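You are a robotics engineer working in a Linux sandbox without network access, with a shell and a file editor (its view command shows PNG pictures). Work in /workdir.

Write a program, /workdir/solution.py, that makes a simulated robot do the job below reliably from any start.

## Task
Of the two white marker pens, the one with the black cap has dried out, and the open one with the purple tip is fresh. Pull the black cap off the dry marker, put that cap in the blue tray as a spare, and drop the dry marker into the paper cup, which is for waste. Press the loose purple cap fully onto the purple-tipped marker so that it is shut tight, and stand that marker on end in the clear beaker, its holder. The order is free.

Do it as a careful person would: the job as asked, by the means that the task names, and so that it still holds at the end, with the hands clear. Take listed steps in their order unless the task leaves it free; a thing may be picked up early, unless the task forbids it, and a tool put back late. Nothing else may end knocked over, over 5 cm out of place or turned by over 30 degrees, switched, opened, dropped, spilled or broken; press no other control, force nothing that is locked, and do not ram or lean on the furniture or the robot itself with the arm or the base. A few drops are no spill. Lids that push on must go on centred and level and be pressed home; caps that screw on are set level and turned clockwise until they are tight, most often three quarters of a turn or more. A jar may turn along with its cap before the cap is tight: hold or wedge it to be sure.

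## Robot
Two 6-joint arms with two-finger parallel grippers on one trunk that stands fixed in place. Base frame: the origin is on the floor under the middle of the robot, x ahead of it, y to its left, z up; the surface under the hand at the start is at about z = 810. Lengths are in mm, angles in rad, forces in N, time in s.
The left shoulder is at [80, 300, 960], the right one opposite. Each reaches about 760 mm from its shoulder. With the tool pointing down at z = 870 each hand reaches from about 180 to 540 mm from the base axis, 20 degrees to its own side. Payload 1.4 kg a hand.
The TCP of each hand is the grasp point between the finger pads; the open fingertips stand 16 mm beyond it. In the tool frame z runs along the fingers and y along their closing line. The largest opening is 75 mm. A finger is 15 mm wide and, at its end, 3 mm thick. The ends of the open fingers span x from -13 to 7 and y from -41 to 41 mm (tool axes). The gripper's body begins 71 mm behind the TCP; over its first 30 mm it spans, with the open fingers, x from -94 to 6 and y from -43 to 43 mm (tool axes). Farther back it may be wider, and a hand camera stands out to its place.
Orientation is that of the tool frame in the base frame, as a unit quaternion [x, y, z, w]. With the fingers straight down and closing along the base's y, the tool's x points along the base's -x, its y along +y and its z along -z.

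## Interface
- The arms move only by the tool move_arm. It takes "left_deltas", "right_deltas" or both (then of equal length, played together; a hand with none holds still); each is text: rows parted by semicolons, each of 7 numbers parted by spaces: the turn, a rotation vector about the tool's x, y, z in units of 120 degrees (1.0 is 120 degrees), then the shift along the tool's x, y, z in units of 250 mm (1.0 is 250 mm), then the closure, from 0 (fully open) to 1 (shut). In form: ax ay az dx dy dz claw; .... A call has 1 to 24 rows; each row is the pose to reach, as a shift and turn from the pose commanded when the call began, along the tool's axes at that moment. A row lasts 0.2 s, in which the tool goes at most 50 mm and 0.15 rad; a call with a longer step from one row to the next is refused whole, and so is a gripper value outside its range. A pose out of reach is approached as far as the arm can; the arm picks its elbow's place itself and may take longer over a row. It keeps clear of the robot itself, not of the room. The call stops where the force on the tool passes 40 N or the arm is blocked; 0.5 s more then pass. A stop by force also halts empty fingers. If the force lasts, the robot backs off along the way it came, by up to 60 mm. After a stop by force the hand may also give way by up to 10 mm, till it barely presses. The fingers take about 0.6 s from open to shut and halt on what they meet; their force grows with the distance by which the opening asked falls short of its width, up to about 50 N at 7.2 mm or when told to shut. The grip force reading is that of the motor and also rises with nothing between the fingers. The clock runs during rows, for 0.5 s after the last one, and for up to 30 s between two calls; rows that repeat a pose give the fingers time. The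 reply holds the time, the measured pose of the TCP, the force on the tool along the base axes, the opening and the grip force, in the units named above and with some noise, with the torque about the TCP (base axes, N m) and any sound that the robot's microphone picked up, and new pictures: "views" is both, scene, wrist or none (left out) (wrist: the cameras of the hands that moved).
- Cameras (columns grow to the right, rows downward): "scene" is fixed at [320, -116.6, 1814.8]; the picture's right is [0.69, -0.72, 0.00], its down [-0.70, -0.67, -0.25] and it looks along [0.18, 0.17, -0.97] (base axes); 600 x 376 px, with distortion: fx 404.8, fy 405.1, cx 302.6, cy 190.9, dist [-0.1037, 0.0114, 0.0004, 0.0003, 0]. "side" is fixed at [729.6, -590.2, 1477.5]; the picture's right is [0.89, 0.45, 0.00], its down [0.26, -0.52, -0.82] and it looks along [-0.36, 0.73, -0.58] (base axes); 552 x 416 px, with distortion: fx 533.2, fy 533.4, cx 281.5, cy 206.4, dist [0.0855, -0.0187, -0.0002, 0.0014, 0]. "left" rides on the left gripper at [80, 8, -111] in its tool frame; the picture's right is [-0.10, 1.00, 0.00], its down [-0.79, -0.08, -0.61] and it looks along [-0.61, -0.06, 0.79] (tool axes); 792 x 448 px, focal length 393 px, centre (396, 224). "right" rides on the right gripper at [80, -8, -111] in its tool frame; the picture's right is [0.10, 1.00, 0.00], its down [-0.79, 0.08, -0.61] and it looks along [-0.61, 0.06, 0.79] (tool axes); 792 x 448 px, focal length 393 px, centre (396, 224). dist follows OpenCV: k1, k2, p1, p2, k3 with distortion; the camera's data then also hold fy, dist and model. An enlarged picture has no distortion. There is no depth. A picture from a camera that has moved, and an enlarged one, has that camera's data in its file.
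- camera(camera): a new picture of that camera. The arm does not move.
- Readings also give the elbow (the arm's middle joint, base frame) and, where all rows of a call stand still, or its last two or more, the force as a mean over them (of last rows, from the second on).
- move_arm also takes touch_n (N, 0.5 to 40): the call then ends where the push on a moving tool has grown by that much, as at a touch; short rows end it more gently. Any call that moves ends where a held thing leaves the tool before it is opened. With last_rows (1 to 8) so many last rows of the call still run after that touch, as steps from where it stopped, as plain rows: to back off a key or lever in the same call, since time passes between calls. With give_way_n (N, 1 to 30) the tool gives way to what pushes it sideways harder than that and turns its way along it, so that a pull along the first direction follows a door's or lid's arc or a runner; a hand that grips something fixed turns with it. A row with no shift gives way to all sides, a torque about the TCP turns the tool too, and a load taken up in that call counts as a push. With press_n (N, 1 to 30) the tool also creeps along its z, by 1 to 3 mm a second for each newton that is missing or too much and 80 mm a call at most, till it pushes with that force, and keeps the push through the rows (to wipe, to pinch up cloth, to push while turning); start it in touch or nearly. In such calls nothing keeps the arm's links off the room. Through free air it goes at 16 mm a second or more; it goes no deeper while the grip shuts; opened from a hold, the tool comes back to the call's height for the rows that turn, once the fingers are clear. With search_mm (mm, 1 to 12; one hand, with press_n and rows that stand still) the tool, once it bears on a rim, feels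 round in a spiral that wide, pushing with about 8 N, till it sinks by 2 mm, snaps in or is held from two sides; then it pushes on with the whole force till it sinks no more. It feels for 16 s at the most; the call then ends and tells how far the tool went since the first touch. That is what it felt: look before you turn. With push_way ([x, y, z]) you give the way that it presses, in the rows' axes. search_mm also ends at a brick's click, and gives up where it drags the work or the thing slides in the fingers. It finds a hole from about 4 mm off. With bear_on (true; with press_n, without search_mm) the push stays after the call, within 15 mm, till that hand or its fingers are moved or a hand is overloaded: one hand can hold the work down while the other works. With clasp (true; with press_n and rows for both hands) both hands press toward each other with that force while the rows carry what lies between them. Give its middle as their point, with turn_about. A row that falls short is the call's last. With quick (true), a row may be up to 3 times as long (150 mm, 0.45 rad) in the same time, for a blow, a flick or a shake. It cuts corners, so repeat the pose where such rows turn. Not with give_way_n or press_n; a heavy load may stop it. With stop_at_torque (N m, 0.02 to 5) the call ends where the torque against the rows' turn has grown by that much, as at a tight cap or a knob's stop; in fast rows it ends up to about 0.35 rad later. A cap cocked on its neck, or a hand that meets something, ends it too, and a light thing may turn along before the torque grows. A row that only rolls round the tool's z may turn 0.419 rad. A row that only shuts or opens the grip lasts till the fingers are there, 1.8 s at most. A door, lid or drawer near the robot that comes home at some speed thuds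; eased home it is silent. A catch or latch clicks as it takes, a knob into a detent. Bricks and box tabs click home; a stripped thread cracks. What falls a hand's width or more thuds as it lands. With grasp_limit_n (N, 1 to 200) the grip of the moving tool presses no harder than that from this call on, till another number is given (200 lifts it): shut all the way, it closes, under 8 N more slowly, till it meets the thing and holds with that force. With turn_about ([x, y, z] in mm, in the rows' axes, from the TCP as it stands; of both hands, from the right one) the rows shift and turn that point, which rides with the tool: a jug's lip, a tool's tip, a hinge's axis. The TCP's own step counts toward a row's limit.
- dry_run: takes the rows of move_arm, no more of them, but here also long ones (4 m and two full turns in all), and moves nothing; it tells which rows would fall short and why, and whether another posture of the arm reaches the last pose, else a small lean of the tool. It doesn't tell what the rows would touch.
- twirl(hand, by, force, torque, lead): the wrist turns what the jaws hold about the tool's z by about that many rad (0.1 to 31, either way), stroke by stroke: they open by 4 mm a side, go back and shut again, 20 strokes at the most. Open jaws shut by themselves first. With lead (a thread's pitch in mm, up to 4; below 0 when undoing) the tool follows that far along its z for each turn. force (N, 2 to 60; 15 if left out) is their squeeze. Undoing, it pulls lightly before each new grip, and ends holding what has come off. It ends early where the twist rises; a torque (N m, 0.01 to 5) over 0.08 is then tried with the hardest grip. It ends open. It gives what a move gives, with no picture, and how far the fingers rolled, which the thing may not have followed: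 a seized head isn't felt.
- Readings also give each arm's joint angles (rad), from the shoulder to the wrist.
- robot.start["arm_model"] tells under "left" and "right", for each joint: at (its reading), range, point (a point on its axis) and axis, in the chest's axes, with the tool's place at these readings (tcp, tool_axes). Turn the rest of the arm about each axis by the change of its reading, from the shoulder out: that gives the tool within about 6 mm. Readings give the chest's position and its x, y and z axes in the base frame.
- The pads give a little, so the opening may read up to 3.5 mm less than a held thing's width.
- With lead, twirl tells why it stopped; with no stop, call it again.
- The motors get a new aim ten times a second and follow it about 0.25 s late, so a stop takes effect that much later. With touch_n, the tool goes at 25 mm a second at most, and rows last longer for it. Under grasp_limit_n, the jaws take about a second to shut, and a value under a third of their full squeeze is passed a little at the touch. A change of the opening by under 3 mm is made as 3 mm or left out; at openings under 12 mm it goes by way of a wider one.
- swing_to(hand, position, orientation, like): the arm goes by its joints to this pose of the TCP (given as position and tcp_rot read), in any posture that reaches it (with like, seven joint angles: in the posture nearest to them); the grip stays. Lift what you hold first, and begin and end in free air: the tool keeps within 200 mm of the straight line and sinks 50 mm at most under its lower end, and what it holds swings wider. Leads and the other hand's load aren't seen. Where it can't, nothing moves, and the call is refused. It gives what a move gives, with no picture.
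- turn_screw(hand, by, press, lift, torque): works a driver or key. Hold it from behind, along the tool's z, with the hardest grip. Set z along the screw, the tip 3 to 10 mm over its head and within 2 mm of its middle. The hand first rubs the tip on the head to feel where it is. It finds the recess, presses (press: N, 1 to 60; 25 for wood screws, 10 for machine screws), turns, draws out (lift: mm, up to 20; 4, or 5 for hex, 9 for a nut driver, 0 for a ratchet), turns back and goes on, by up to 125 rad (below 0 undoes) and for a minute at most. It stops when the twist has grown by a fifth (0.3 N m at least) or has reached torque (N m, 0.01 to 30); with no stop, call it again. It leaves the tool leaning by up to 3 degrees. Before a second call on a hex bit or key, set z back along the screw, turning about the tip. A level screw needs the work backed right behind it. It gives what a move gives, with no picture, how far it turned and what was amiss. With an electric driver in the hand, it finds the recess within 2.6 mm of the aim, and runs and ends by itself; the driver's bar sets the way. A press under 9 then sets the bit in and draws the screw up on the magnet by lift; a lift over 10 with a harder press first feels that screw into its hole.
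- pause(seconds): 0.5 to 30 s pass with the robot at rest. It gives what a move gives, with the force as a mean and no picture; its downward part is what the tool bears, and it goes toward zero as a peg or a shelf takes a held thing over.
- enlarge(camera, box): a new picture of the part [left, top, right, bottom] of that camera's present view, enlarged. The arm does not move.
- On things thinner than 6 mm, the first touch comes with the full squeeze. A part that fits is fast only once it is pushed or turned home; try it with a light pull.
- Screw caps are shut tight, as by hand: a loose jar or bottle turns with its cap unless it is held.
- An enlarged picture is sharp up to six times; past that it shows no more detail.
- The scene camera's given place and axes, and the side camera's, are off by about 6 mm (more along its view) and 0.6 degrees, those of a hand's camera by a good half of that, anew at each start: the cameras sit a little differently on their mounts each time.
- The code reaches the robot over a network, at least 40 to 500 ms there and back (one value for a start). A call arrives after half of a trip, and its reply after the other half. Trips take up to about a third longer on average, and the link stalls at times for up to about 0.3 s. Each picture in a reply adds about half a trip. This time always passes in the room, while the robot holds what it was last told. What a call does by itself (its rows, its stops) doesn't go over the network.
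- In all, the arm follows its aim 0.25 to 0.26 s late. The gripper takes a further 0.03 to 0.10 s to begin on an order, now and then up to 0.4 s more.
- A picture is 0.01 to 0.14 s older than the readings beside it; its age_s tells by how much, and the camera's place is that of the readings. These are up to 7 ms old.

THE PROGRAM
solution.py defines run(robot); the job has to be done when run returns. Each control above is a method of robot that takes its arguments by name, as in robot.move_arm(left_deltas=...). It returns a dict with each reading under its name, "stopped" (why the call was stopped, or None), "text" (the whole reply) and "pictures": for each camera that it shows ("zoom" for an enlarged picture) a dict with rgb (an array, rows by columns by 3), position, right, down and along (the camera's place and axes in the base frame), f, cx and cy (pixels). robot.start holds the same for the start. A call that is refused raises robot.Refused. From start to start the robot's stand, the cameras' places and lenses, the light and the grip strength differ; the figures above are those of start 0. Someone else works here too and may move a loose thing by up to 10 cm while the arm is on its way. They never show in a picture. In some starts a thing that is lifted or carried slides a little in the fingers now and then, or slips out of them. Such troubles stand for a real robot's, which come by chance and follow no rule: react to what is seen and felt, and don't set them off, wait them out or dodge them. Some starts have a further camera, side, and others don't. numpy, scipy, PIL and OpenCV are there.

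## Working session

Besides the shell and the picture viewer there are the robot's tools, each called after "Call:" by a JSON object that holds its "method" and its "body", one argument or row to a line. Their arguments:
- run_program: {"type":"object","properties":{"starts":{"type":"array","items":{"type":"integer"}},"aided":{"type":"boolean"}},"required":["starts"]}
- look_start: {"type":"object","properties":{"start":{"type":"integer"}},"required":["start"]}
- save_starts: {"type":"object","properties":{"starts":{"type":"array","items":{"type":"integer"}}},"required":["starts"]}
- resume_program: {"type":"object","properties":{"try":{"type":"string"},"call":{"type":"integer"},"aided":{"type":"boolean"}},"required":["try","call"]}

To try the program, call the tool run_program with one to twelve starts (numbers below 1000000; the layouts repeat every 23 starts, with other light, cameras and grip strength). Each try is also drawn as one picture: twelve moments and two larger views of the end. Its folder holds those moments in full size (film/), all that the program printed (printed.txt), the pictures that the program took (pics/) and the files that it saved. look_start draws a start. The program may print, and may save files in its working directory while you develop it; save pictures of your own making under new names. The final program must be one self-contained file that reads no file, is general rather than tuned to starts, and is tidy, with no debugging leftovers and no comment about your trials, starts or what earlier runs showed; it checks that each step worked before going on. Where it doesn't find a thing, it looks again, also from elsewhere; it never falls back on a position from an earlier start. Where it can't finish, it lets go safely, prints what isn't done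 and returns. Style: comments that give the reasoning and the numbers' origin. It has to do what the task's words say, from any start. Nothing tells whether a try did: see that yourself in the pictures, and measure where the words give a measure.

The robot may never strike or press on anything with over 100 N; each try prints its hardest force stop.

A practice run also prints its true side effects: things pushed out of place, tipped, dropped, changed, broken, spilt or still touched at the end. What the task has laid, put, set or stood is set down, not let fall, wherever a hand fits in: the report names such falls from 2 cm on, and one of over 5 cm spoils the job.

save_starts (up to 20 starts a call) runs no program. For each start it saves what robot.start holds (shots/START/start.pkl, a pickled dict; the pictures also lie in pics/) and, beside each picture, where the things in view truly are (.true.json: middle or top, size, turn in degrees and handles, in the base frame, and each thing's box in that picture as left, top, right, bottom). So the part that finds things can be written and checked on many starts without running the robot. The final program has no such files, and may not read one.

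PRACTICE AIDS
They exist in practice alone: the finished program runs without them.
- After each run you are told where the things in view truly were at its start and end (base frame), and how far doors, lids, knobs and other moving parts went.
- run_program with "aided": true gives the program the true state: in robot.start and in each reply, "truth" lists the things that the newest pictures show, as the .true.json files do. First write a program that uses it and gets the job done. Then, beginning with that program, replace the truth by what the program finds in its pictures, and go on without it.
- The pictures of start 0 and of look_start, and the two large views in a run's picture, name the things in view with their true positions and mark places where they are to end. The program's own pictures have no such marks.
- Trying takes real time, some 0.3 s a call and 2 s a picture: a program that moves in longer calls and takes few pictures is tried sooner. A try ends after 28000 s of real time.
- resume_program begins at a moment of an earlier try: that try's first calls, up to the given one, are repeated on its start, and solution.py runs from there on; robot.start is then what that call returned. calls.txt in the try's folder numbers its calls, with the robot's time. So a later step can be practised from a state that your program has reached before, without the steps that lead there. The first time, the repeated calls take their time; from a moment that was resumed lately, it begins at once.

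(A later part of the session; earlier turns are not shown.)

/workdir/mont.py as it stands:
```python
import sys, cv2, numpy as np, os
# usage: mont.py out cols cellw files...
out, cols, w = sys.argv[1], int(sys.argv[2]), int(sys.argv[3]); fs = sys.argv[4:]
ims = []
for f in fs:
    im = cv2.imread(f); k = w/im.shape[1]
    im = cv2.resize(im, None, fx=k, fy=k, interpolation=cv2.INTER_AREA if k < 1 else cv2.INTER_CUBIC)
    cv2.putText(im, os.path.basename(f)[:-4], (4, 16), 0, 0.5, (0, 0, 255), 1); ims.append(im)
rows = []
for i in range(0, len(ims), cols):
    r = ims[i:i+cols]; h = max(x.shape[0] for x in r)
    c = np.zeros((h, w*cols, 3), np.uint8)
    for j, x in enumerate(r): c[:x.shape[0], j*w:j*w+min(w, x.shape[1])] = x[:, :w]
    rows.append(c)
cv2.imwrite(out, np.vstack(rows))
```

```bash
cd /workdir; cat runs/015_start0/trace.txt | cut -c1-330; python mont.py v/m.png 5 320 runs/015_start0/fit*.png
```

```text
[2 7s] travel left T[180.  507.7 975. ] z[ 0.09  0.15 -0.98] x[-0.49 -0.85 -0.17] -> None off 1.0
[3 12s] travel right T[ 180.  -507.9  975. ] z[ 0.09 -0.15 -0.98] x[-0.49  0.85 -0.17] -> None off 1.1
[3 12s] look 
[5 13s]       rim 44.0 [614. 101. 922.] clarity 0.72 warmth 0.15
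[6 14s]       rim 50.0 [ 554. -179.  940.] clarity 0.67 warmth 0.01
[10 24s] /look -> None cup:[614. 101. 922.] beaker:[ 554. -179.  940.] tray:[546. 425. 880.] [ 88. 130.] black marker:black marker+ [464.7 122.3 819. ] [-0.01 -1.    0.  ] purple marker:purple marker [ 493.7 -127.9  819. ] [-0. -1.  0.] purple cap:purple cap [454.5  63.  810. ] [ 0. -0.  1.] fit#3
[10 24s] plan_grasps purple cap [454.5  63.  810. ] [ 0. -0.  1.] [1: right .. right] [1: 30 .. 30] -> [46: grasp(right turn 240 lean 30 s 22 o 42) .. grasp(right turn 195 lean 20 s 22 o 32)] 
[10 24s] pick purple cap [454.5  63.  810. ] [ 0. -0.  1.] grasp(right turn 240 lean 30 s 22 o 42)
[10 24s]   stand_by left
[14 37s]   travel right T[450.5  56.1 895.3] z[ 0.25  0.43 -0.87] x[-0.43 -0.75 -0.5 ] -> None off 1.8
[15 38s]   sight right purple cap [454.5  63.  810. ] [ 0. -0.  1.] -> purple cap [462.   76.8 810.9] [0.02 0.02 1.  ] fit#3
[15 38s]   recalibrate [ 7.97 14.2   0.95] -> None 
[17 40s]   sight right purple cap [462.5  77.2 810. ] [ 0. -0.  1.] -> purple cap [461.3  75.1 812.4] [0.02 0.02 1.  ] fit#4
[17 40s]   recalibrate [-0.76 -1.7   2.37] -> None 
[24 49s]   grip right 0 -> None 16.8 [459.   70.2 846.9]
[25 52s] look 
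[27 53s]       rim 44.0 [621.21 113.51 922.  ] clarity 0.74 warmth 0.15
[28 54s]       rim 50.0 [ 566.21 -153.49  940.  ] clarity 0.07 warmth 0.01
[29 55s]       rim 50.0 [ 586. -119.  940.] clarity 0.65 warmth 0.00
[31 57s] /look -> None black marker:black marker+ [471.9 134.8 819. ] [-0.01 -1.    0.  ] cup:[621.2 113.5 922. ] beaker:[ 586. -119.  940.] tray:[554. 438. 880.] [130.  90.] purple marker:purple marker [ 501.  -115.4  819. ] [-0. -1.  0.] fit#6
[31 57s] plan_grasps purple marker [ 501.  -115.4  819. ] [-0. -1.  0.] [1: left .. left] [3: -68 .. -42] -> [1: grasp(left turn 180 lean 45 s -68 o 32) .. grasp(left turn 180 lean 45 s -68 o 32)] 
[31 57s] pick purple marker [ 501.  -115.4  819. ] [-0. -1.  0.] grasp(left turn 180 lean 45 s -68 o 32)
[31 57s]   stand_by right
[33 70s]     travel right T[ 436.1 -300.   890. ] z[ 0.27  0.42 -0.87] x[-0.47 -0.73 -0.5 ] -> None off 3.9
[36 89s]   travel left T[501.3 -36.1 877.3] z[-0.   -0.71 -0.71] x[ 0.    0.71 -0.71] -> None off 2.0
[37 90s]   sight left purple marker [ 501.  -115.4  819. ] [-0. -1.  0.] !! the purple marker is no longer where it was
[38 92s] /pick !! the purple marker is no longer where it was
[38 92s] PRINT Setback: the purple marker is no longer where it was
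[40 111s] travel left T[180.  507.7 975. ] z[ 0.09  0.15 -0.98] x[-0.49 -0.85 -0.17] -> None off 4.6
[41 123s] travel right T[ 180.  -507.9  975. ] z[ 0.09 -0.15 -0.98] x[-0.49  0.85 -0.17] -> None off 3.1
```

View /workdir/v/m.png

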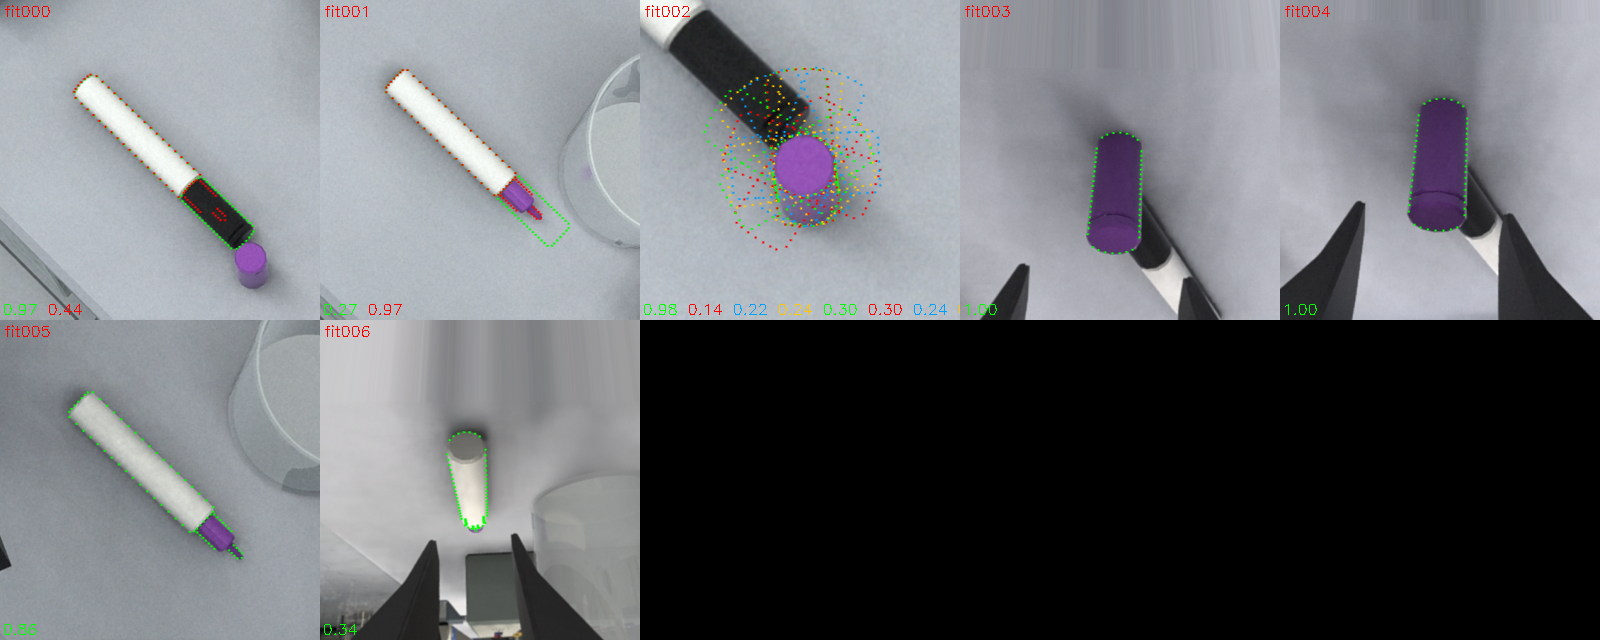

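```bash
cd /workdir && ls && wc -l src/*.py dev/dbg.py && cat mk.sh && cat src/a_head.py src/b_vision.py
```

```text
dev
mk.sh
mont.py
pics
runs
shots
solution.py
src
start0
v
  126 src/a_head.py
  251 src/b_vision.py
  134 src/c_survey.py
  113 src/d_world.py
  183 src/e_arm.py
  172 src/f_body.py
  126 src/g_plan.py
  204 src/h_couple.py
   95 src/i_lookout.py
  310 src/j_job.py
   75 dev/dbg.py
 1789 total
cat src/[a-j]_*.py dev/dbg.py "$@" > solution.py
"""Uncap and bin the dry marker, keep its cap, cap the fresh marker and stand it in the beaker.

Lengths are in mm, angles in rad, forces in N; places are in the base frame unless noted.
"""
import functools
import itertools
import math
from collections import namedtuple

import cv2
import numpy as np
from scipy import ndimage
from scipy.spatial.distance import cdist
from scipy.spatial.transform import Rotation

DESK = 810.0                      # height of the desk top, from the robot's description
UP = np.array([0.0, 0.0, 1.0])
deg = math.radians

# Sizes of the things, measured in enlarged pictures.
RADIUS = 9.0                      # barrel and cap
BARREL = 90.5                     # white part, from the butt to the shoulder
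NECK, NECK_RADIUS = 16.5, 6.5     # coloured part that the cap slides over
NIB = 27.5                        # shoulder to the point of the felt tip
CAP = 43.0
VESSELS = {'cup': (112.0, 44.0, 31.0), 'beaker': (130.0, 50.0, 50.0)}     # height, radius of rim and of foot
TRAY_HEIGHT = 70.0
FLOORS = {'cup': 8.0, 'beaker': 7.0, 'tray': 3.0}                         # inner floor over the desk


class Setback(Exception):
    """A step did not work out; the caller tidies up, looks again and goes on from what it sees."""


# ---------------------------------------------------------------- geometry

def unit(v):
    v = np.asarray(v, float)
    return v / max(np.linalg.norm(v), 1e-9)


def flat(v):
    return unit([v[0], v[1], 0.0])


def heading(angle):
    return np.array([math.cos(angle), math.sin(angle), 0.0])


def angle_between(u, v):
    return math.acos(np.clip(unit(u) @ unit(v), -1, 1))


def rot(vector):
    return cv2.Rodrigues(np.asarray(vector, float))[0]


def rotvec(R):
    return Rotation.from_matrix(R).as_rotvec()


def frame(z, x):
    """Rotation whose third axis is z and whose first axis is as near to x as can be."""
    z = unit(z)
    x = unit(np.asarray(x, float) - np.dot(x, z) * z)
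    return np.column_stack([x, np.cross(z, x), z])


def pose(R, p):
    T = np.eye(4)
    T[:3, :3], T[:3, 3] = R, p
    return T


def inverse(T):
    return pose(T[:3, :3].T, -T[:3, :3].T @ T[:3, 3])


def apply(T, points):
    return np.asarray(points, float) @ T[:3, :3].T + T[:3, 3]


def shifted(T, shift):
    return pose(T[:3, :3], T[:3, 3] + shift)


def apart(A, B):
    """Distance and angle between two poses."""
    return np.linalg.norm(A[:3, 3] - B[:3, 3]), np.linalg.norm(rotvec(A[:3, :3].T @ B[:3, :3]))


def between(A, B, t):
    turn = rotvec(A[:3, :3].T @ B[:3, :3])
    return pose(A[:3, :3] @ rot(turn * t), A[:3, 3] + (B[:3, 3] - A[:3, 3]) * t)


def leaning(camera_side, lean):
    """Hand orientation: fingers down and tilted by lean away from the side that the camera is on."""
    h, c, s = flat(camera_side), math.cos(lean), math.sin(lean)
    return frame(-UP * c - h * s, h * c - UP * s)


class Rod(namedtuple('Rod', 'point axis')):
    """Pose of a marker (point: its shoulder, axis: towards the tip) or of a cap (point: its
    mouth, axis: towards the shut end). A cap that is home has the same Rod as its marker."""

    def at(self, s):
        return self.point + np.multiply.outer(s, self.axis)

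    def moved(self, T):
        return Rod(apply(T, self.point), T[:3, :3] @ self.axis)

    def shifted(self, shift):
        return Rod(self.point + shift, self.axis)

    def reversed(self, s):
        """The same line from its other end, which lies s along the axis."""
        return Rod(self.at(s), -self.axis)


def hand_for(held, goal, closing):
    """Hand pose that brings a held Rod (tool frame) to goal, the fingers closing along closing."""
    R = frame(goal.axis, closing) @ frame(held.axis, [0, 1, 0]).T
    return pose(R, goal.point - R @ held.point)


# ---------------------------------------------------------------- pictures

def project(pic, points):
    d = np.asarray(points, float) - pic['position']
    depth = np.maximum(d @ pic['along'], 1.0)
    x, y = d @ pic['right'] / depth, d @ pic['down'] / depth
    if pic.get('dist') is not None:
        k1, k2, p1, p2, k3 = pic['dist']
        r2 = np.minimum(x * x + y * y, 2.0)       # the lens model folds back far outside the picture
        k = 1 + r2 * (k1 + r2 * (k2 + r2 * k3))
        x, y = (x * k + 2 * p1 * x * y + p2 * (r2 + 2 * x * x),
                y * k + p1 * (r2 + 2 * y * y) + 2 * p2 * x * y)
    return np.stack([pic['cx'] + pic['f'] * x, pic['cy'] + pic.get('fy', pic['f']) * y], -1)


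def in_picture(pic, points, border=2):
    u = project(pic, points)
    h, w = pic['rgb'].shape[:2]
    return (u[..., 0] > border) & (u[..., 0] < w - 1 - border) & (u[..., 1] > border) & (u[..., 1] < h - 1 - border)


def sample(image, u):
    """Values of an image at an array of pixel places, interpolated."""
    u = np.asarray(u, np.float32)
    if u.ndim == 2:
        return sample(image, u[None])[0]
    return cv2.remap(image, u[..., 0], u[..., 1], cv2.INTER_LINEAR, borderMode=cv2.BORDER_REPLICATE)


def colour_maps(rgb):
    """How white, black and purple each pixel is, whatever the light.

    White and black are log brightness, so that a step in them is a contrast; purple is the share
    by which green falls short of red and blue (about 0.5 on the cap, 0 on grey, below 0 on the tray).
    """
    r, g, b = np.moveaxis(rgb.astype(np.float32), -1, 0)
    grey = (r + g + b) / 3
    return {'white': np.log(grey + 30), 'black': -np.log(grey + 30),
            'purple': np.clip((np.minimum(r, b) - g) / (grey + 12), 0, 0.4)}


class View:
    """A picture redrawn as if the camera looked straight at one place, at a fixed scale there."""

    def __init__(self, pic, centre, size, scale=4.0):
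        self.pic, self.scale = pic, scale
        self.eye = np.asarray(pic['position'], float)
        distance = np.linalg.norm(centre - self.eye)
        right, down, along = frame(centre - self.eye, pic['right']).T
        half = size * scale / 2
        self.cam = dict(position=self.eye, right=right, down=down, along=along, f=scale * distance, cx=half, cy=half)
        steps = (np.arange(int(2 * half)) - half) / scale
        grid = centre + steps[None, :, None] * right + steps[:, None, None] * down
        surplus = pic['f'] / distance / scale
        rgb = pic['rgb'].astype(np.float32)
        if surplus > 1.3:                         # average rather than skip pixels
            rgb = cv2.GaussianBlur(rgb, (0, 0), 0.4 * surplus)
        self.rgb = sample(rgb, project(pic, grid))
        self.maps = colour_maps(cv2.GaussianBlur(self.rgb, (0, 0), 1.0))

    def pixels(self, points):
        return project(self.cam, points)

    def shade(self, colour, points):
        return sample(self.maps[colour], self.pixels(points))


# ---------------------------------------------------------------- fitting markers and caps

# A shape is a list of cylinders along the axis. Their ends (-1, 1) stand free or butt on the next part.
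Part = namedtuple('Part', 'colour start stop radius free butting')
EDGE = {'white': 0.10, 'black': 0.35, 'purple': 0.12}     # step in a colour map that makes a clear edge


def cap_shape(colour):
    return [Part(colour, 0.0, CAP, RADIUS, (-1, 1), ())]


def marker_shape(colour, capped):
    barrel = Part('white', -BARREL, 0.0, RADIUS, (-1,), (1,))
    if capped:
        return [barrel, Part(colour, 0.0, CAP, RADIUS, (1,), (-1,))]
    return [barrel, Part(colour, 0.0, NECK - 1, NECK_RADIUS, (), (-1,)), Part(colour, NECK + 2, NIB, 1.8, (1,), ())]


class Outline:
    """Points on a shape's outline as one camera sees it, and their outward directions."""

    def __init__(self, shape, rod, eye):
        rows = []
        for part in shape:
            count = int(np.clip((part.stop - part.start) / 2, 3, 18))
            for s in np.linspace(part.start + 1.5, part.stop - 1.5, count):
                rows += [(s, part.radius, side * np.pi / 2, 0, part.colour) for side in (-1, 1)]
            for end in part.free + part.butting:
                s = part.stop if end > 0 else part.start
                # If the end's face shows, its far rim bounds the thing, otherwise its near rim.
                shows = end * rod.axis @ (eye - rod.at(s)) > 0
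                if shows and end in part.butting:     # hidden by the next part
                    continue
                middle = np.pi if shows else 0.0
                spread = np.linspace(-0.9, 0.9, 7) if part.radius > 3 else [0.0]
                rows += [(s, part.radius, middle + turn, end, part.colour) for turn in spread]
        self.s, self.radius, self.turn, self.end, self.colour = (np.array(c) for c in zip(*rows))
        self.eye = eye

    def keep(self, mask):
        for name in ('s', 'radius', 'turn', 'end', 'colour'):
            setattr(self, name, getattr(self, name)[mask])

    def points(self, rod, swell=0.0, ds=0.0, dturn=0.0):
        towards = self.eye - rod.point
        towards = towards - (towards @ rod.axis) * rod.axis
        distance = np.linalg.norm(towards)
        near = towards / distance
        radius = self.radius + swell
        grazing = np.sign(self.turn) * np.arccos(np.minimum(radius / distance, 0.9))
        turn = np.where(self.end == 0, grazing, self.turn) + dturn
        across = np.cos(turn)[:, None] * near + np.sin(turn)[:, None] * np.cross(rod.axis, near)
        return rod.at(self.s + ds + self.end * swell) + radius[:, None] * across

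    def normals(self, view, rod):
        side = self.end == 0
        u = view.pixels(self.points(rod))
        along = view.pixels(self.points(rod, ds=side * 0.5, dturn=~side * 0.05)) - u
        n = np.stack([along[:, 1], -along[:, 0]], -1) / np.linalg.norm(along, axis=1)[:, None]
        inside = view.pixels(rod.at(self.s - self.end * 3.0))
        return n * np.sign(np.sum(n * (u - inside), 1))[:, None]

    def steps(self, view, u, n):
        """How much the part's colour falls off outwards at pixels u (outline point, any, 2); 1 is a clear edge."""
        out = np.zeros(u.shape[:2], np.float32)
        for colour in set(self.colour):
            k = self.colour == colour
            half = 0.6 * view.scale * n[k][:, None]
            out[k] = (sample(view.maps[colour], u[k] - half) - sample(view.maps[colour], u[k] + half)) / EDGE[colour]
            if colour == 'white':                 # a barrel's shaded side may be darker than the desk
                out[k] = np.maximum(out[k], np.minimum(-0.5 * out[k], 0.6))
        return np.maximum(out, -0.3)


def hidden_by(points, eye, balls, slack):
    """Which points have one of the balls (centres, radii) within slack of their line of sight."""
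    centres, radii = balls
    rays = points - eye
    length = np.linalg.norm(rays, axis=1)
    others = centres - eye
    along = (rays / length[:, None]) @ others.T
    aside2 = np.sum(others ** 2, 1) - along ** 2
    return ((aside2 < (radii + slack) ** 2) & (along > 35) & (along < length[:, None])).any(1)


# How far a guess may be off: reach is the farthest shift, height and tilt are the usual errors
# along and out of the plane across normal (the line of sight if None), yaw is the largest turn in it.
Doubt = namedtuple('Doubt', 'reach normal height tilt yaw')
Fit = namedtuple('Fit', 'rod quality')


def coarse_match(view, outline, guess, doubt):
    """Try all shifts, depths and turns within the doubt; the outline that meets most edges wins."""
    step = 0.7 if doubt.reach < 12 else 1.0
    grid = np.arange(-doubt.reach, doubt.reach + step / 2, step)
    shifts = np.array([(a, b) for a in grid for b in grid if a * a + b * b <= doubt.reach ** 2])
    across = shifts @ np.array([view.cam['right'], view.cam['down']])
    middle = guess.at(outline.s.mean())
    sight = unit(middle - view.eye)
    distance = np.linalg.norm(middle - view.eye)
    near = doubt.height > 2                       # only then does the apparent size tell the depth
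    depths = distance * np.array([-0.08, -0.04, 0, 0.04, 0.08]) if near else [0.0]
    lying = abs(guess.axis @ doubt.normal) < 0.9
    spin = doubt.normal if lying else sight
    yaws = np.linspace(-doubt.yaw, doubt.yaw, 2 * int(doubt.yaw / 0.055 + 0.5) + 1)
    tilts = (-doubt.tilt, 0, doubt.tilt) if near and lying else (0,)
    weight = np.where(outline.end == 0, 1.0, 2.0) * np.where(outline.colour == 'white', 1.0, 1.5)
    best, best_score = guess, -np.inf
    for depth, yaw, tilt in itertools.product(depths, yaws, tilts):
        R = rot(spin * yaw + np.cross(guess.axis, doubt.normal) * tilt)
        tried = Rod(middle + sight * depth + R @ (guess.point - middle), R @ guess.axis)
        u = view.pixels(outline.points(tried))[:, None] + shifts * view.scale
        steps = outline.steps(view, u, outline.normals(view, tried))
        moves = across * (1 + depth / distance) + sight * depth
        score = weight @ np.minimum(steps, 1.5) / weight.sum() - 0.08 * np.sum(shifts ** 2, 1) / doubt.reach ** 2
        if near:
            score -= 0.015 * (moves @ doubt.normal / doubt.height) ** 2
        k = score.argmax()
        if score[k] > best_score:
            best, best_score = tried.shifted(moves[k] - sight * depth), score[k]
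    if not near:                                  # back onto the known plane, along the line of sight
        sight = unit(best.at(outline.s.mean()) - view.eye)
        best = best.shifted(sight * ((middle - best.at(outline.s.mean())) @ doubt.normal) / (sight @ doubt.normal))
    return best


def fit_rod(view, shape, guess, doubt, blockers=None):
    """Fit a shape's outline to the edges in a view.

    Parts of the outline that the blockers (balls on the robot) hide are left out; quality is the
    share of the rest that lies on clear edges, with extra weight on the colour that fits worst.
    """
    outline = Outline(shape, guess, view.eye)
    points = outline.points(guess)
    visible = in_picture(view.pic, points)
    if blockers is not None:
        visible &= ~hidden_by(points, view.eye, blockers, 4.0)
    if visible.sum() < 8:
        return Fit(guess, 0.0)
    outline.keep(visible)
    s_mid = outline.s.mean()
    if doubt.normal is None:
        sight = guess.at(s_mid) - view.eye
        doubt = doubt._replace(normal=unit(sight - (sight @ guess.axis) * guess.axis))
    known = doubt.normal
    rod = coarse_match(view, outline, guess, doubt)
    start, swell = rod, 0.0

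    def varied(x):
        e1, e2, _ = frame(rod.axis, UP if abs(rod.axis[2]) < 0.9 else [1, 0, 0]).T
        axis = unit(rod.axis + x[3] * e1 + x[4] * e2)
        return Rod(rod.at(s_mid) + x[:3] - s_mid * axis, axis), swell + x[5]

    for window in (3.0, 2.0, 1.5, 1.0, 1.0):
        u, n = view.pixels(outline.points(rod, swell)), outline.normals(view, rod)
        offsets = np.arange(-window * view.scale, window * view.scale + 0.1, 0.5)
        steps = outline.steps(view, u[:, None] + offsets[None, :, None] * n[:, None], n)
        peak = (steps * np.exp(-0.5 * (offsets / (window * view.scale)) ** 2)).argmax(1)
        strength = steps[np.arange(len(u)), peak]
        # The middle of the step's crest is steadier than its highest sample.
        crest = np.maximum(steps - 0.6 * strength[:, None], 0) * (np.abs(offsets - offsets[peak][:, None]) <= 0.8 * view.scale)
        edge = u + n * ((crest @ offsets) / (crest.sum(1) + 1e-6))[:, None]

        def misfit(x):
            r, sw = varied(x)
            miss = np.sum((view.pixels(outline.points(r, sw)) - edge) * n, 1) / view.scale
            moved = r.at(s_mid) - guess.at(s_mid)
            leaned = r.axis - guess.axis
            out_of_plane = leaned if abs(guess.axis @ known) > 0.9 else (leaned @ known) * known
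            # Flat facets and blur change the apparent radius by some tenths of a mm: swell.
            priors = np.r_[moved @ known / doubt.height, out_of_plane / doubt.tilt, sw / 0.15,
                           (r.at(s_mid) - start.at(s_mid)) / 15, (r.axis - start.axis) / (doubt.yaw + 0.003)]
            return miss, priors

        miss, priors = misfit(np.zeros(6))
        deltas = [misfit(1e-3 * e) for e in np.eye(6)]
        weight = np.clip(strength, 0, 1) / (1 + (miss / (0.35 * window)) ** 2) / 0.5
        A = np.array([np.r_[(m - miss) * weight, p - priors] for m, p in deltas]).T / 1e-3
        rod, swell = varied(np.linalg.lstsq(A, -np.r_[miss * weight, priors], rcond=None)[0])
    good = (strength > 0.5) & (np.abs(miss) < 0.7)
    shares = [good[outline.colour == colour].mean() for colour in set(outline.colour) if (outline.colour == colour).sum() > 5]
    return Fit(rod, float(good.mean() + min(shares, default=0.0)) / 2)
```

```bash
cd /workdir && cat src/c_survey.py src/d_world.py src/e_arm.py
```

```text
# ---------------------------------------------------------------- finding things from above

class Plan:
    """A picture redrawn as a map of one level plane; rows run along x, columns along y."""

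    # All of the desk that the arms can reach.
    LOW, HIGH = (230.0, -620.0), (800.0, 700.0)

    def __init__(self, pic, height, cell=2.0, low=LOW, high=HIGH):
        self.low, self.cell, self.height = np.array(low), cell, height
        x, y = np.meshgrid(np.arange(low[0], high[0], cell), np.arange(low[1], high[1], cell), indexing='ij')
        self.places = np.stack([x, y, np.full_like(x, height)], -1)
        self.rgb = sample(pic['rgb'].astype(np.float32), project(pic, self.places))
        self.seen = in_picture(pic, self.places)
        self.maps = colour_maps(self.rgb)

    def mean_over(self, image, axis, along, across):
        """At each place, the image's mean over a rectangle given in mm along and across an axis."""
        steps = np.arange(-96, 96.1, self.cell)
        x, y = np.meshgrid(steps, steps, indexing='ij')
        a, b = x * axis[0] + y * axis[1], y * axis[0] - x * axis[1]
        kernel = (np.clip(np.minimum(a - along[0], along[1] - a) / self.cell + 0.5, 0, 1)
                  * np.clip(np.minimum(b - across[0], across[1] - b) / self.cell + 0.5, 0, 1))
        return cv2.filter2D(image, -1, (kernel / kernel.sum()).astype(np.float32))

    def peaks(self, score, least, spacing, count):
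        """Indices of the highest scores, at least spacing apart."""
        score = np.where(self.seen, score, -np.inf)
        found = []
        while len(found) < count and score.max() > least:
            k = np.unravel_index(score.argmax(), score.shape)
            found.append(k)
            score[np.linalg.norm(self.places - self.places[k], axis=-1) < spacing] = -np.inf
        return found


def marker_candidates(pic):
    """Likely shoulders of lying markers by colour: a bar brighter than both flanks with a coloured end."""
    plan = Plan(pic, DESK + RADIUS)
    white, purple = plan.maps['white'], plan.maps['purple']
    angles = np.arange(0, 2 * np.pi, deg(7.5))
    scores = {'purple': [], 'black': []}
    for angle in angles:
        axis = heading(angle)
        bar = np.inf
        for half in ((-86, -46), (-44, -4)):
            flanks = [plan.mean_over(white, axis, half, side) for side in ((-19, -12), (12, 19))]
            bar = np.minimum(bar, plan.mean_over(white, axis, half, (-5, 5)) - np.maximum(*flanks))
        neck = ((2, 15), (-4, 4))
        beside = np.minimum(*[plan.mean_over(white, axis, (2, 15), side) for side in ((-21, -14), (14, 21))])
        tint = plan.mean_over(purple, axis, *neck)
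        dark = beside - plan.mean_over(white, axis, *neck) - 3 * tint
        for colour, end in (('purple', tint / 0.25), ('black', dark / 0.9)):
            scores[colour].append(np.sqrt(np.clip(bar / 0.2, 0, 1.5) * np.clip(end, 0, 1.2)))
    found = {}
    for colour, stack in scores.items():
        stack = np.array(stack)
        found[colour] = [Rod(plan.places[k], heading(angles[stack[:, k[0], k[1]].argmax()]))
                         for k in plan.peaks(stack.max(0), 0.3, 30, 3)]
    return found


def spot_candidates(pic, colour):
    """Middles of small purple or black patches that could be a loose cap, the likeliest first."""
    plan = Plan(pic, DESK + 15)
    if colour == 'purple':
        strength = plan.maps['purple'] / 0.3
    else:
        # Darker than the surroundings by what is left when dark things up to 36 mm wide are closed over.
        bright = np.log(plan.rgb.max(-1) + 30)
        strength = (cv2.morphologyEx(bright, cv2.MORPH_CLOSE, disc(9)) - bright) / 0.9 - 4 * plan.maps['purple']
    labels, count = ndimage.label((strength > 0.55) & plan.seen)
    spots = []
    for k, box in enumerate(ndimage.find_objects(labels), 1):
        mask = labels[box] == k
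        places = plan.places[box][mask]
        area = mask.sum() * plan.cell ** 2
        # A cap covers from 250 mm2 (end on) to 800 mm2 (side on), more when it touches a marker's tip.
        if 150 < area < 1500 and np.ptp(places, axis=0).max() < 85:
            spots.append((strength[box][mask].mean() * min(area, 400), places.mean(0)))
    return [place for _, place in sorted(spots, key=lambda spot: -spot[0])]


def disc(radius):
    return cv2.getStructuringElement(cv2.MORPH_ELLIPSE, (2 * radius + 1, 2 * radius + 1))


def ring_score(plan, radius):
    """At each place, the share of a circle round it on which there is an edge that runs along it."""
    smooth = cv2.GaussianBlur(plan.maps['white'], (0, 0), 0.7)
    gx, gy = (cv2.Scharr(smooth, -1, *order) / 32 / plan.cell for order in ((0, 1), (1, 0)))
    weight = 1 / (gx * gx + gy * gy + 0.006 ** 2)          # faint edges count as much as strong ones
    steps = np.arange(-64, 64.1, plan.cell)
    x, y = np.meshgrid(steps, steps, indexing='ij')
    r = np.hypot(x, y) + 1e-6
    band = np.exp(-0.5 * ((r - radius) / 2.2) ** 2)
    band /= band.sum()
    # Doubled angles make the two flanks of a thin line agree and cancel out texture.
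    return (cv2.filter2D((gx * gx - gy * gy) * weight, -1, (band * (x * x - y * y) / r ** 2).astype(np.float32))
            + cv2.filter2D(2 * gx * gy * weight, -1, (band * 2 * x * y / r ** 2).astype(np.float32)))


def vessel_candidates(pic, radius, height):
    plan = Plan(pic, DESK + height)
    return [plan.places[k] for k in plan.peaks(ring_score(plan, radius - 1), 0.2, 30, 5)]


def fit_rim(pic, guess, radius):
    """Middle of the ring nearest to guess, how clear it is, and how much warmer in hue it is inside than outside."""
    plan = Plan(pic, guess[2], 1.0, guess[:2] - 85, guess[:2] + 85)
    score = np.where(np.linalg.norm(plan.places - guess, axis=-1) < 14, ring_score(plan, radius - 1), -1)
    k = np.unravel_index(score.argmax(), score.shape)
    r = np.linalg.norm(plan.places - plan.places[k], axis=-1)
    warmth = np.log((plan.rgb[..., 0] + 10) / (plan.rgb[..., 2] + 10))
    return plan.places[k], score[k], np.median(warmth[r < radius - 8]) - np.median(warmth[(r > radius + 12) & (r < radius + 25)])


def find_tray(pic):
    """The largest strongly blue patch; its footprint is what looks blue at both the rim's and the desk's height."""
    blue = True
    for height in (DESK + 5, DESK + TRAY_HEIGHT):
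        plan = Plan(pic, height, 3.0)
        r, g, b = np.moveaxis(plan.rgb, -1, 0)
        blue = blue & (b - r > 0.45 * b) & (b - g > 0.22 * b) & (b > 25) & plan.seen
    labels, _ = ndimage.label(cv2.morphologyEx(blue.astype(np.uint8), cv2.MORPH_OPEN, disc(2)))
    sizes = np.bincount(labels.ravel(), minlength=2)[1:] * plan.cell ** 2
    if sizes.max() < 12000:                       # a quarter of the tray
        return None
    places = plan.places[labels == sizes.argmax() + 1][:, :2].astype(np.float32)
    centre, size, turn = cv2.minAreaRect(places)
    axes = np.array([heading(deg(turn)), heading(deg(turn + 90))])
    return Tray(np.array([*centre, plan.height]), axes, np.array(size) / 2 + 3)


# ---------------------------------------------------------------- what stands on the desk

class Vessel(namedtuple('Vessel', 'centre radius foot')):
    """An upright round container: the middle and radius of its rim, and the radius of its foot."""

    def distance(self, points, hollow=False):
        over = points[:, 2] - self.centre[2]
        wall = np.interp(points[:, 2], [DESK, self.centre[2]], [self.foot, self.radius])
        aside = np.linalg.norm(points[:, :2] - self.centre[:2], axis=1)
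        aside = np.maximum(aside - self.radius - 1, wall - 3 - aside if hollow else 0)
        return np.hypot(np.maximum(aside, 0), np.maximum(over, 0))

    def contains(self, point):
        return np.linalg.norm((point - self.centre)[:2]) < self.radius

    def marks(self):
        return self.centre + self.radius * np.array([heading(angle) for angle in np.arange(12) * np.pi / 6])

    def shifted(self, shift):
        return self._replace(centre=self.centre + shift)


class Tray(namedtuple('Tray', 'centre axes half')):
    """An open box: the middle of its rim, the directions of its sides (rows) and their half lengths."""

    def distance(self, points, hollow=False):
        beyond = np.abs((points - self.centre) @ self.axes.T) - self.half
        aside = np.linalg.norm(np.maximum(beyond, 0), axis=1)
        if hollow:
            aside = np.maximum(aside, -beyond.max(1) - 6)
        return np.hypot(aside, np.maximum(points[:, 2] - self.centre[2], 0))

    def contains(self, point):
        return bool((np.abs(self.axes @ (point - self.centre)) < self.half).all())

    def marks(self):
        return self.centre + np.array(list(itertools.product((-1, 0, 1), repeat=2))) * self.half @ self.axes

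    def shifted(self, shift):
        return self._replace(centre=self.centre + shift)


class Item(namedtuple('Item', 'rod colour barrel capped')):
    """A marker (barrel is true), with or without its cap, or a loose cap."""

    @property
    def name(self):
        return self.colour + (' marker' if self.barrel else ' cap')

    @property
    def span(self):
        return (-BARREL if self.barrel else 0.0), (CAP if self.capped else NIB)

    @property
    def shape(self):
        return marker_shape(self.colour, self.capped) if self.barrel else cap_shape(self.colour)

    @property
    def centre(self):
        return self.rod.at(sum(self.span) / 2)

    @property
    def standing(self):
        return abs(self.rod.axis[2]) > 0.7

    def balls(self):
        """Centres and radii of balls that fill the thing."""
        start, stop = self.span[0] + RADIUS, self.span[1] - RADIUS
        centres = self.rod.at(np.linspace(start, stop, int((stop - start) / 9) + 2))
        return centres, np.full(len(centres), RADIUS)

    def distance(self, points, hollow=False):
        s = np.clip((points - self.rod.point) @ self.rod.axis, self.span[0] + 6, self.span[1] - 6)
        return np.linalg.norm(points - self.rod.at(s), axis=1) - RADIUS

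    def marks(self):
        return self.balls()[0]

    def lowest(self):
        return self.rod.at(np.array(self.span))[:, 2].min() - RADIUS * math.hypot(*self.rod.axis[:2])

    def placed(self, rod):
        return self._replace(rod=rod)

    def shifted(self, shift):
        return self.placed(self.rod.shifted(shift))


class World:
    """What is known to stand on the desk, by name."""

    def __init__(self):
        self.things = {}
        self.back = np.inf                        # the desk is known to be free up to this x

    def clearance(self, balls, skip=(), hollow=None, desk=True):
        centres, radii = balls
        # The beam that carries the arms reaches about 150 mm ahead and up to z = 900.
        beam = np.linalg.norm(np.maximum(centres[:, [0, 2]] - [150, 900], 0), axis=1)
        gaps = [beam, self.back - centres[:, 0]] + [centres[:, 2] - DESK] * desk
        gaps += [thing.distance(centres, name == hollow) for name, thing in self.things.items() if name not in skip]
        return float((np.min(gaps, 0) - radii).min())


def joined(*sets):
    return np.vstack([centres for centres, _ in sets]), np.concatenate([radii for _, radii in sets])


def separation(one, other):
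    """Least distance between two sets of balls."""
    return float((cdist(one[0], other[0]) - one[1][:, None] - other[1]).min())


# ---------------------------------------------------------------- the arms

class Chain:
    """Closed-form kinematics of one arm, with the link sizes of its arm_model.

    Joints: base yaw, shoulder, elbow and wrist pitch in one upright plane, wrist yaw, roll.
    """

    def __init__(self, model, chest):
        base, shoulder, _, elbow, pitch, yaw, roll = np.array(model['point']) + chest
        axes = np.array(model['tool_axes'])
        tool = frame(axes[2], axes[0])
        centre = roll + tool[:, 2] * ((yaw - roll) @ tool[:, 2])      # where yaw and roll axes cross
        self.foot = np.array([base[0], base[1], shoulder[2]])
        self.offset = np.linalg.norm(shoulder - self.foot)
        self.upper, self.fore = np.linalg.norm(elbow - shoulder), np.linalg.norm(pitch - elbow)
        self.kink = angle_between(elbow - shoulder, pitch - elbow) - model['at'][3]
        self.link = np.linalg.norm(centre - pitch)
        self.tool = tool.T @ (np.array(model['tcp']) + chest - centre)
        limits = np.array(model['range'])[[0, 1, 3, 4, 5, 6]]
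        limits[0] = -1.7, 1.7
        limits[2, 0] = 0.1 - self.kink            # stay on the bent side of the stretched elbow
        limits[4] -= np.pi / 2
        self.low, self.high = limits.T

    def joints(self, T):
        """Joint angles for a pose, None if it is out of reach; the ranges are not checked."""
        x, z = T[:3, 0], T[:3, 2]
        w = T[:3, 3] - T[:3, :3] @ self.tool - self.foot
        base = math.atan2(w[1], w[0])
        c, s = math.cos(base), math.sin(base)
        pitch = math.atan2(z[0] * c + z[1] * s, z[2]) % (2 * math.pi)
        yaw = math.asin(max(-1.0, min(1.0, z[1] * c - z[0] * s)))
        r = math.hypot(w[0], w[1]) - self.offset - self.link * math.sin(pitch)
        h = w[2] - self.link * math.cos(pitch)
        cosine = (r * r + h * h - self.upper ** 2 - self.fore ** 2) / (2 * self.upper * self.fore)
        if abs(cosine) >= 1:
            return None
        bend = math.acos(cosine)
        shoulder = math.atan2(r, h) - math.atan2(self.fore * math.sin(bend), self.upper + self.fore * cosine)
        n = np.array([math.cos(pitch) * c, math.cos(pitch) * s, -math.sin(pitch)])
        roll = math.atan2(-T[:3, 1] @ n, x @ n)
        return np.array([base, shoulder, bend - self.kink, pitch - shoulder - bend + self.kink, yaw, roll])

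    def margin(self, T):
        """How far the joint that is nearest to an end of its range is from it."""
        return self.slack(self.joints(T))

    def slack(self, q):
        return -1.0 if q is None else min((q - self.low).min(), (self.high - q).min())

    def tool_at(self, q):
        return self.links(q)[0]

    def links(self, q):
        """The tool's pose, and a point on each joint's axis with that axis."""
        out, side = heading(q[0]), heading(q[0] + math.pi / 2)

        def tilted(angle):
            return math.sin(angle) * out + math.cos(angle) * UP

        pitch = q[1] + q[2] + q[3]
        shoulder = self.foot + self.offset * out
        elbow = shoulder + self.upper * tilted(q[1])
        wrist = elbow + self.fore * tilted(q[1] + q[2] + self.kink)
        centre = wrist + self.link * tilted(pitch)
        n = tilted(pitch + math.pi / 2)
        z = math.cos(q[4]) * tilted(pitch) + math.sin(q[4]) * side
        m = math.cos(q[4]) * side - math.sin(q[4]) * tilted(pitch)
        c, s = math.cos(q[5]), math.sin(q[5])
        R = np.column_stack([c * n + s * m, c * m - s * n, z])
        return (pose(R, centre + R @ self.tool), np.array([self.foot, shoulder, elbow, wrist, centre, centre]),
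                np.array([UP, side, side, side, -n, z]))

    def jacobian(self, q, point):
        _, origins, axes = self.links(q)
        return np.vstack([np.cross(axes, point - origins).T, axes.T])


def finger_points(gap):
    """Points on both fingers (tool frame): wedges that widen from the tip, as pictures of the hand show."""
    points = []
    for z, left, thick in ((16, -6, 3), (8, -14, 4), (0, -22, 5), (-10, -31, 7), (-20, -41, 10),
                           (-30, -50, 15), (-40, -66, 21), (-50, -99, 28), (-62, -99, 28)):
        for x in np.linspace(left, 7, int((7 - left) / 12) + 2):
            for y in (gap / 2 + thick, gap / 2 + 1)[:1 + (thick > 6)]:
                points += [(x, y, z), (x, -y, z)]
    return np.array(points)


def housing_balls(camera_y):
    """Balls (x, y, z, radius; tool frame) that cover the gripper's body, the wrist and the camera."""
    balls = [(x, y, -78, 13) for x in np.linspace(-85, -3, 6) for y in np.linspace(-33, 33, 5)]
    balls += [(-82, 0, -96, 20), (-44, 0, -105, 33), (-44, 0, -135, 33), (-44, 0, -172, 45)]
    balls += [(x, camera_y, -121, 8) for x in range(-10, 75, 12)] + [(88, camera_y, -119, 18)]
    return np.array(balls, float)


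class Arm:
    """One arm: its readings, the pose last commanded, what it holds, and its basic moves."""

    OPEN = 75.0
    # Joint stiffness in N mm/rad, from how the force reading grows with the lag behind the command.
    STIFFNESS = np.array([80.0, 80.0, 80.0, 10.0, 10.0, 10.0]) * 1000

    def __init__(self, name, start):
        self.name = name
        self.side = 1.0 if name == 'left' else -1.0
        self.chain = Chain(start['arm_model'][name], np.array(start['chest position']))
        self.housing = housing_balls(8 * self.side)
        self.read(start)
        self.command = self.pose.copy()
        self.opening = self.OPEN                  # asked for; 0 is a full squeeze
        self.held = None                          # an Item in the tool frame
        self.camera = start['pictures'][name]
        self.camera_at = inverse(self.pose)       # with the camera's data, this gives its mount
        self.fingers = {}

    def read(self, reply):
        if self.name + '_position' in reply:
            self.pose = pose(Rotation.from_quat(reply[self.name + '_tcp_rot']).as_matrix(), reply[self.name + '_position'])
            self.gap = reply[self.name + '_finger_gap']
            self.load = np.r_[reply[self.name + '_contact_force'], 1000 * np.array(reply[self.name + '_wrist_torque'])]

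    def angles(self, T):
        q = self.chain.joints(T)
        if q is None:
            raise Setback(f'the {self.name} arm is overstretched')
        return q

    def guess_command(self):
        """After a call that ended early: the command that explains the pose and the load on the tool."""
        q = self.chain.joints(self.pose)
        if q is None:
            return self.pose
        return self.chain.tool_at(q - self.chain.jacobian(q, self.pose[:3, 3]).T @ self.load / self.STIFFNESS)

    def rows(self, poses):
        back = inverse(self.command)
        lines = []
        for T in poses:
            step = back @ T
            row = np.r_[rotvec(step[:3, :3]) / deg(120), step[:3, 3] / 250, 1 - self.opening / self.OPEN]
            lines.append(' '.join(f'{v:.6f}' for v in row))
        return ';'.join(lines)

    def finger_points(self, gap=None):
        gap = round(self.gap if gap is None else gap)
        if gap not in self.fingers:
            self.fingers[gap] = finger_points(gap)
        return self.fingers[gap]

    def balls(self, T, gap=None):
        """Centres and radii of balls that cover the fingers (these come first), the hand and the arm."""
        fingers = self.finger_points(gap)
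        centres = apply(T, np.vstack([fingers, self.housing[:, :3]]))
        radii = np.r_[np.zeros(len(fingers)), self.housing[:, 3]]
        q = self.chain.joints(T)
        if q is not None:
            shoulder, elbow, wrist = self.chain.links(q)[1][1:4]
            centres = np.vstack([centres, np.linspace(wrist, elbow, 6), np.linspace(elbow, shoulder, 6)[1:3]])
            radii = np.r_[radii, np.full(8, 45.0)]
        return centres, radii

    def carried(self, T=None):
        """The held thing in the base frame."""
        return self.held.placed(self.held.rod.moved(self.pose if T is None else T))

    def believe(self, rod):
        """Take the held thing to lie at rod (base frame)."""
        self.held = self.held.placed(rod.moved(inverse(self.pose)))

    def eye(self, T=None):
        """The hand camera's data with the hand at T."""
        M = (self.pose if T is None else T) @ self.camera_at
        turned = {key: M[:3, :3] @ self.camera[key] for key in ('right', 'down', 'along')}
        return {**self.camera, **turned, 'position': apply(M, self.camera['position'])}

    def strained(self, q, point, force):
        """The joint aims under which the soft joints, staying at q, push with force at point."""
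        return q + self.chain.jacobian(q, point)[:3].T @ force / self.STIFFNESS
```

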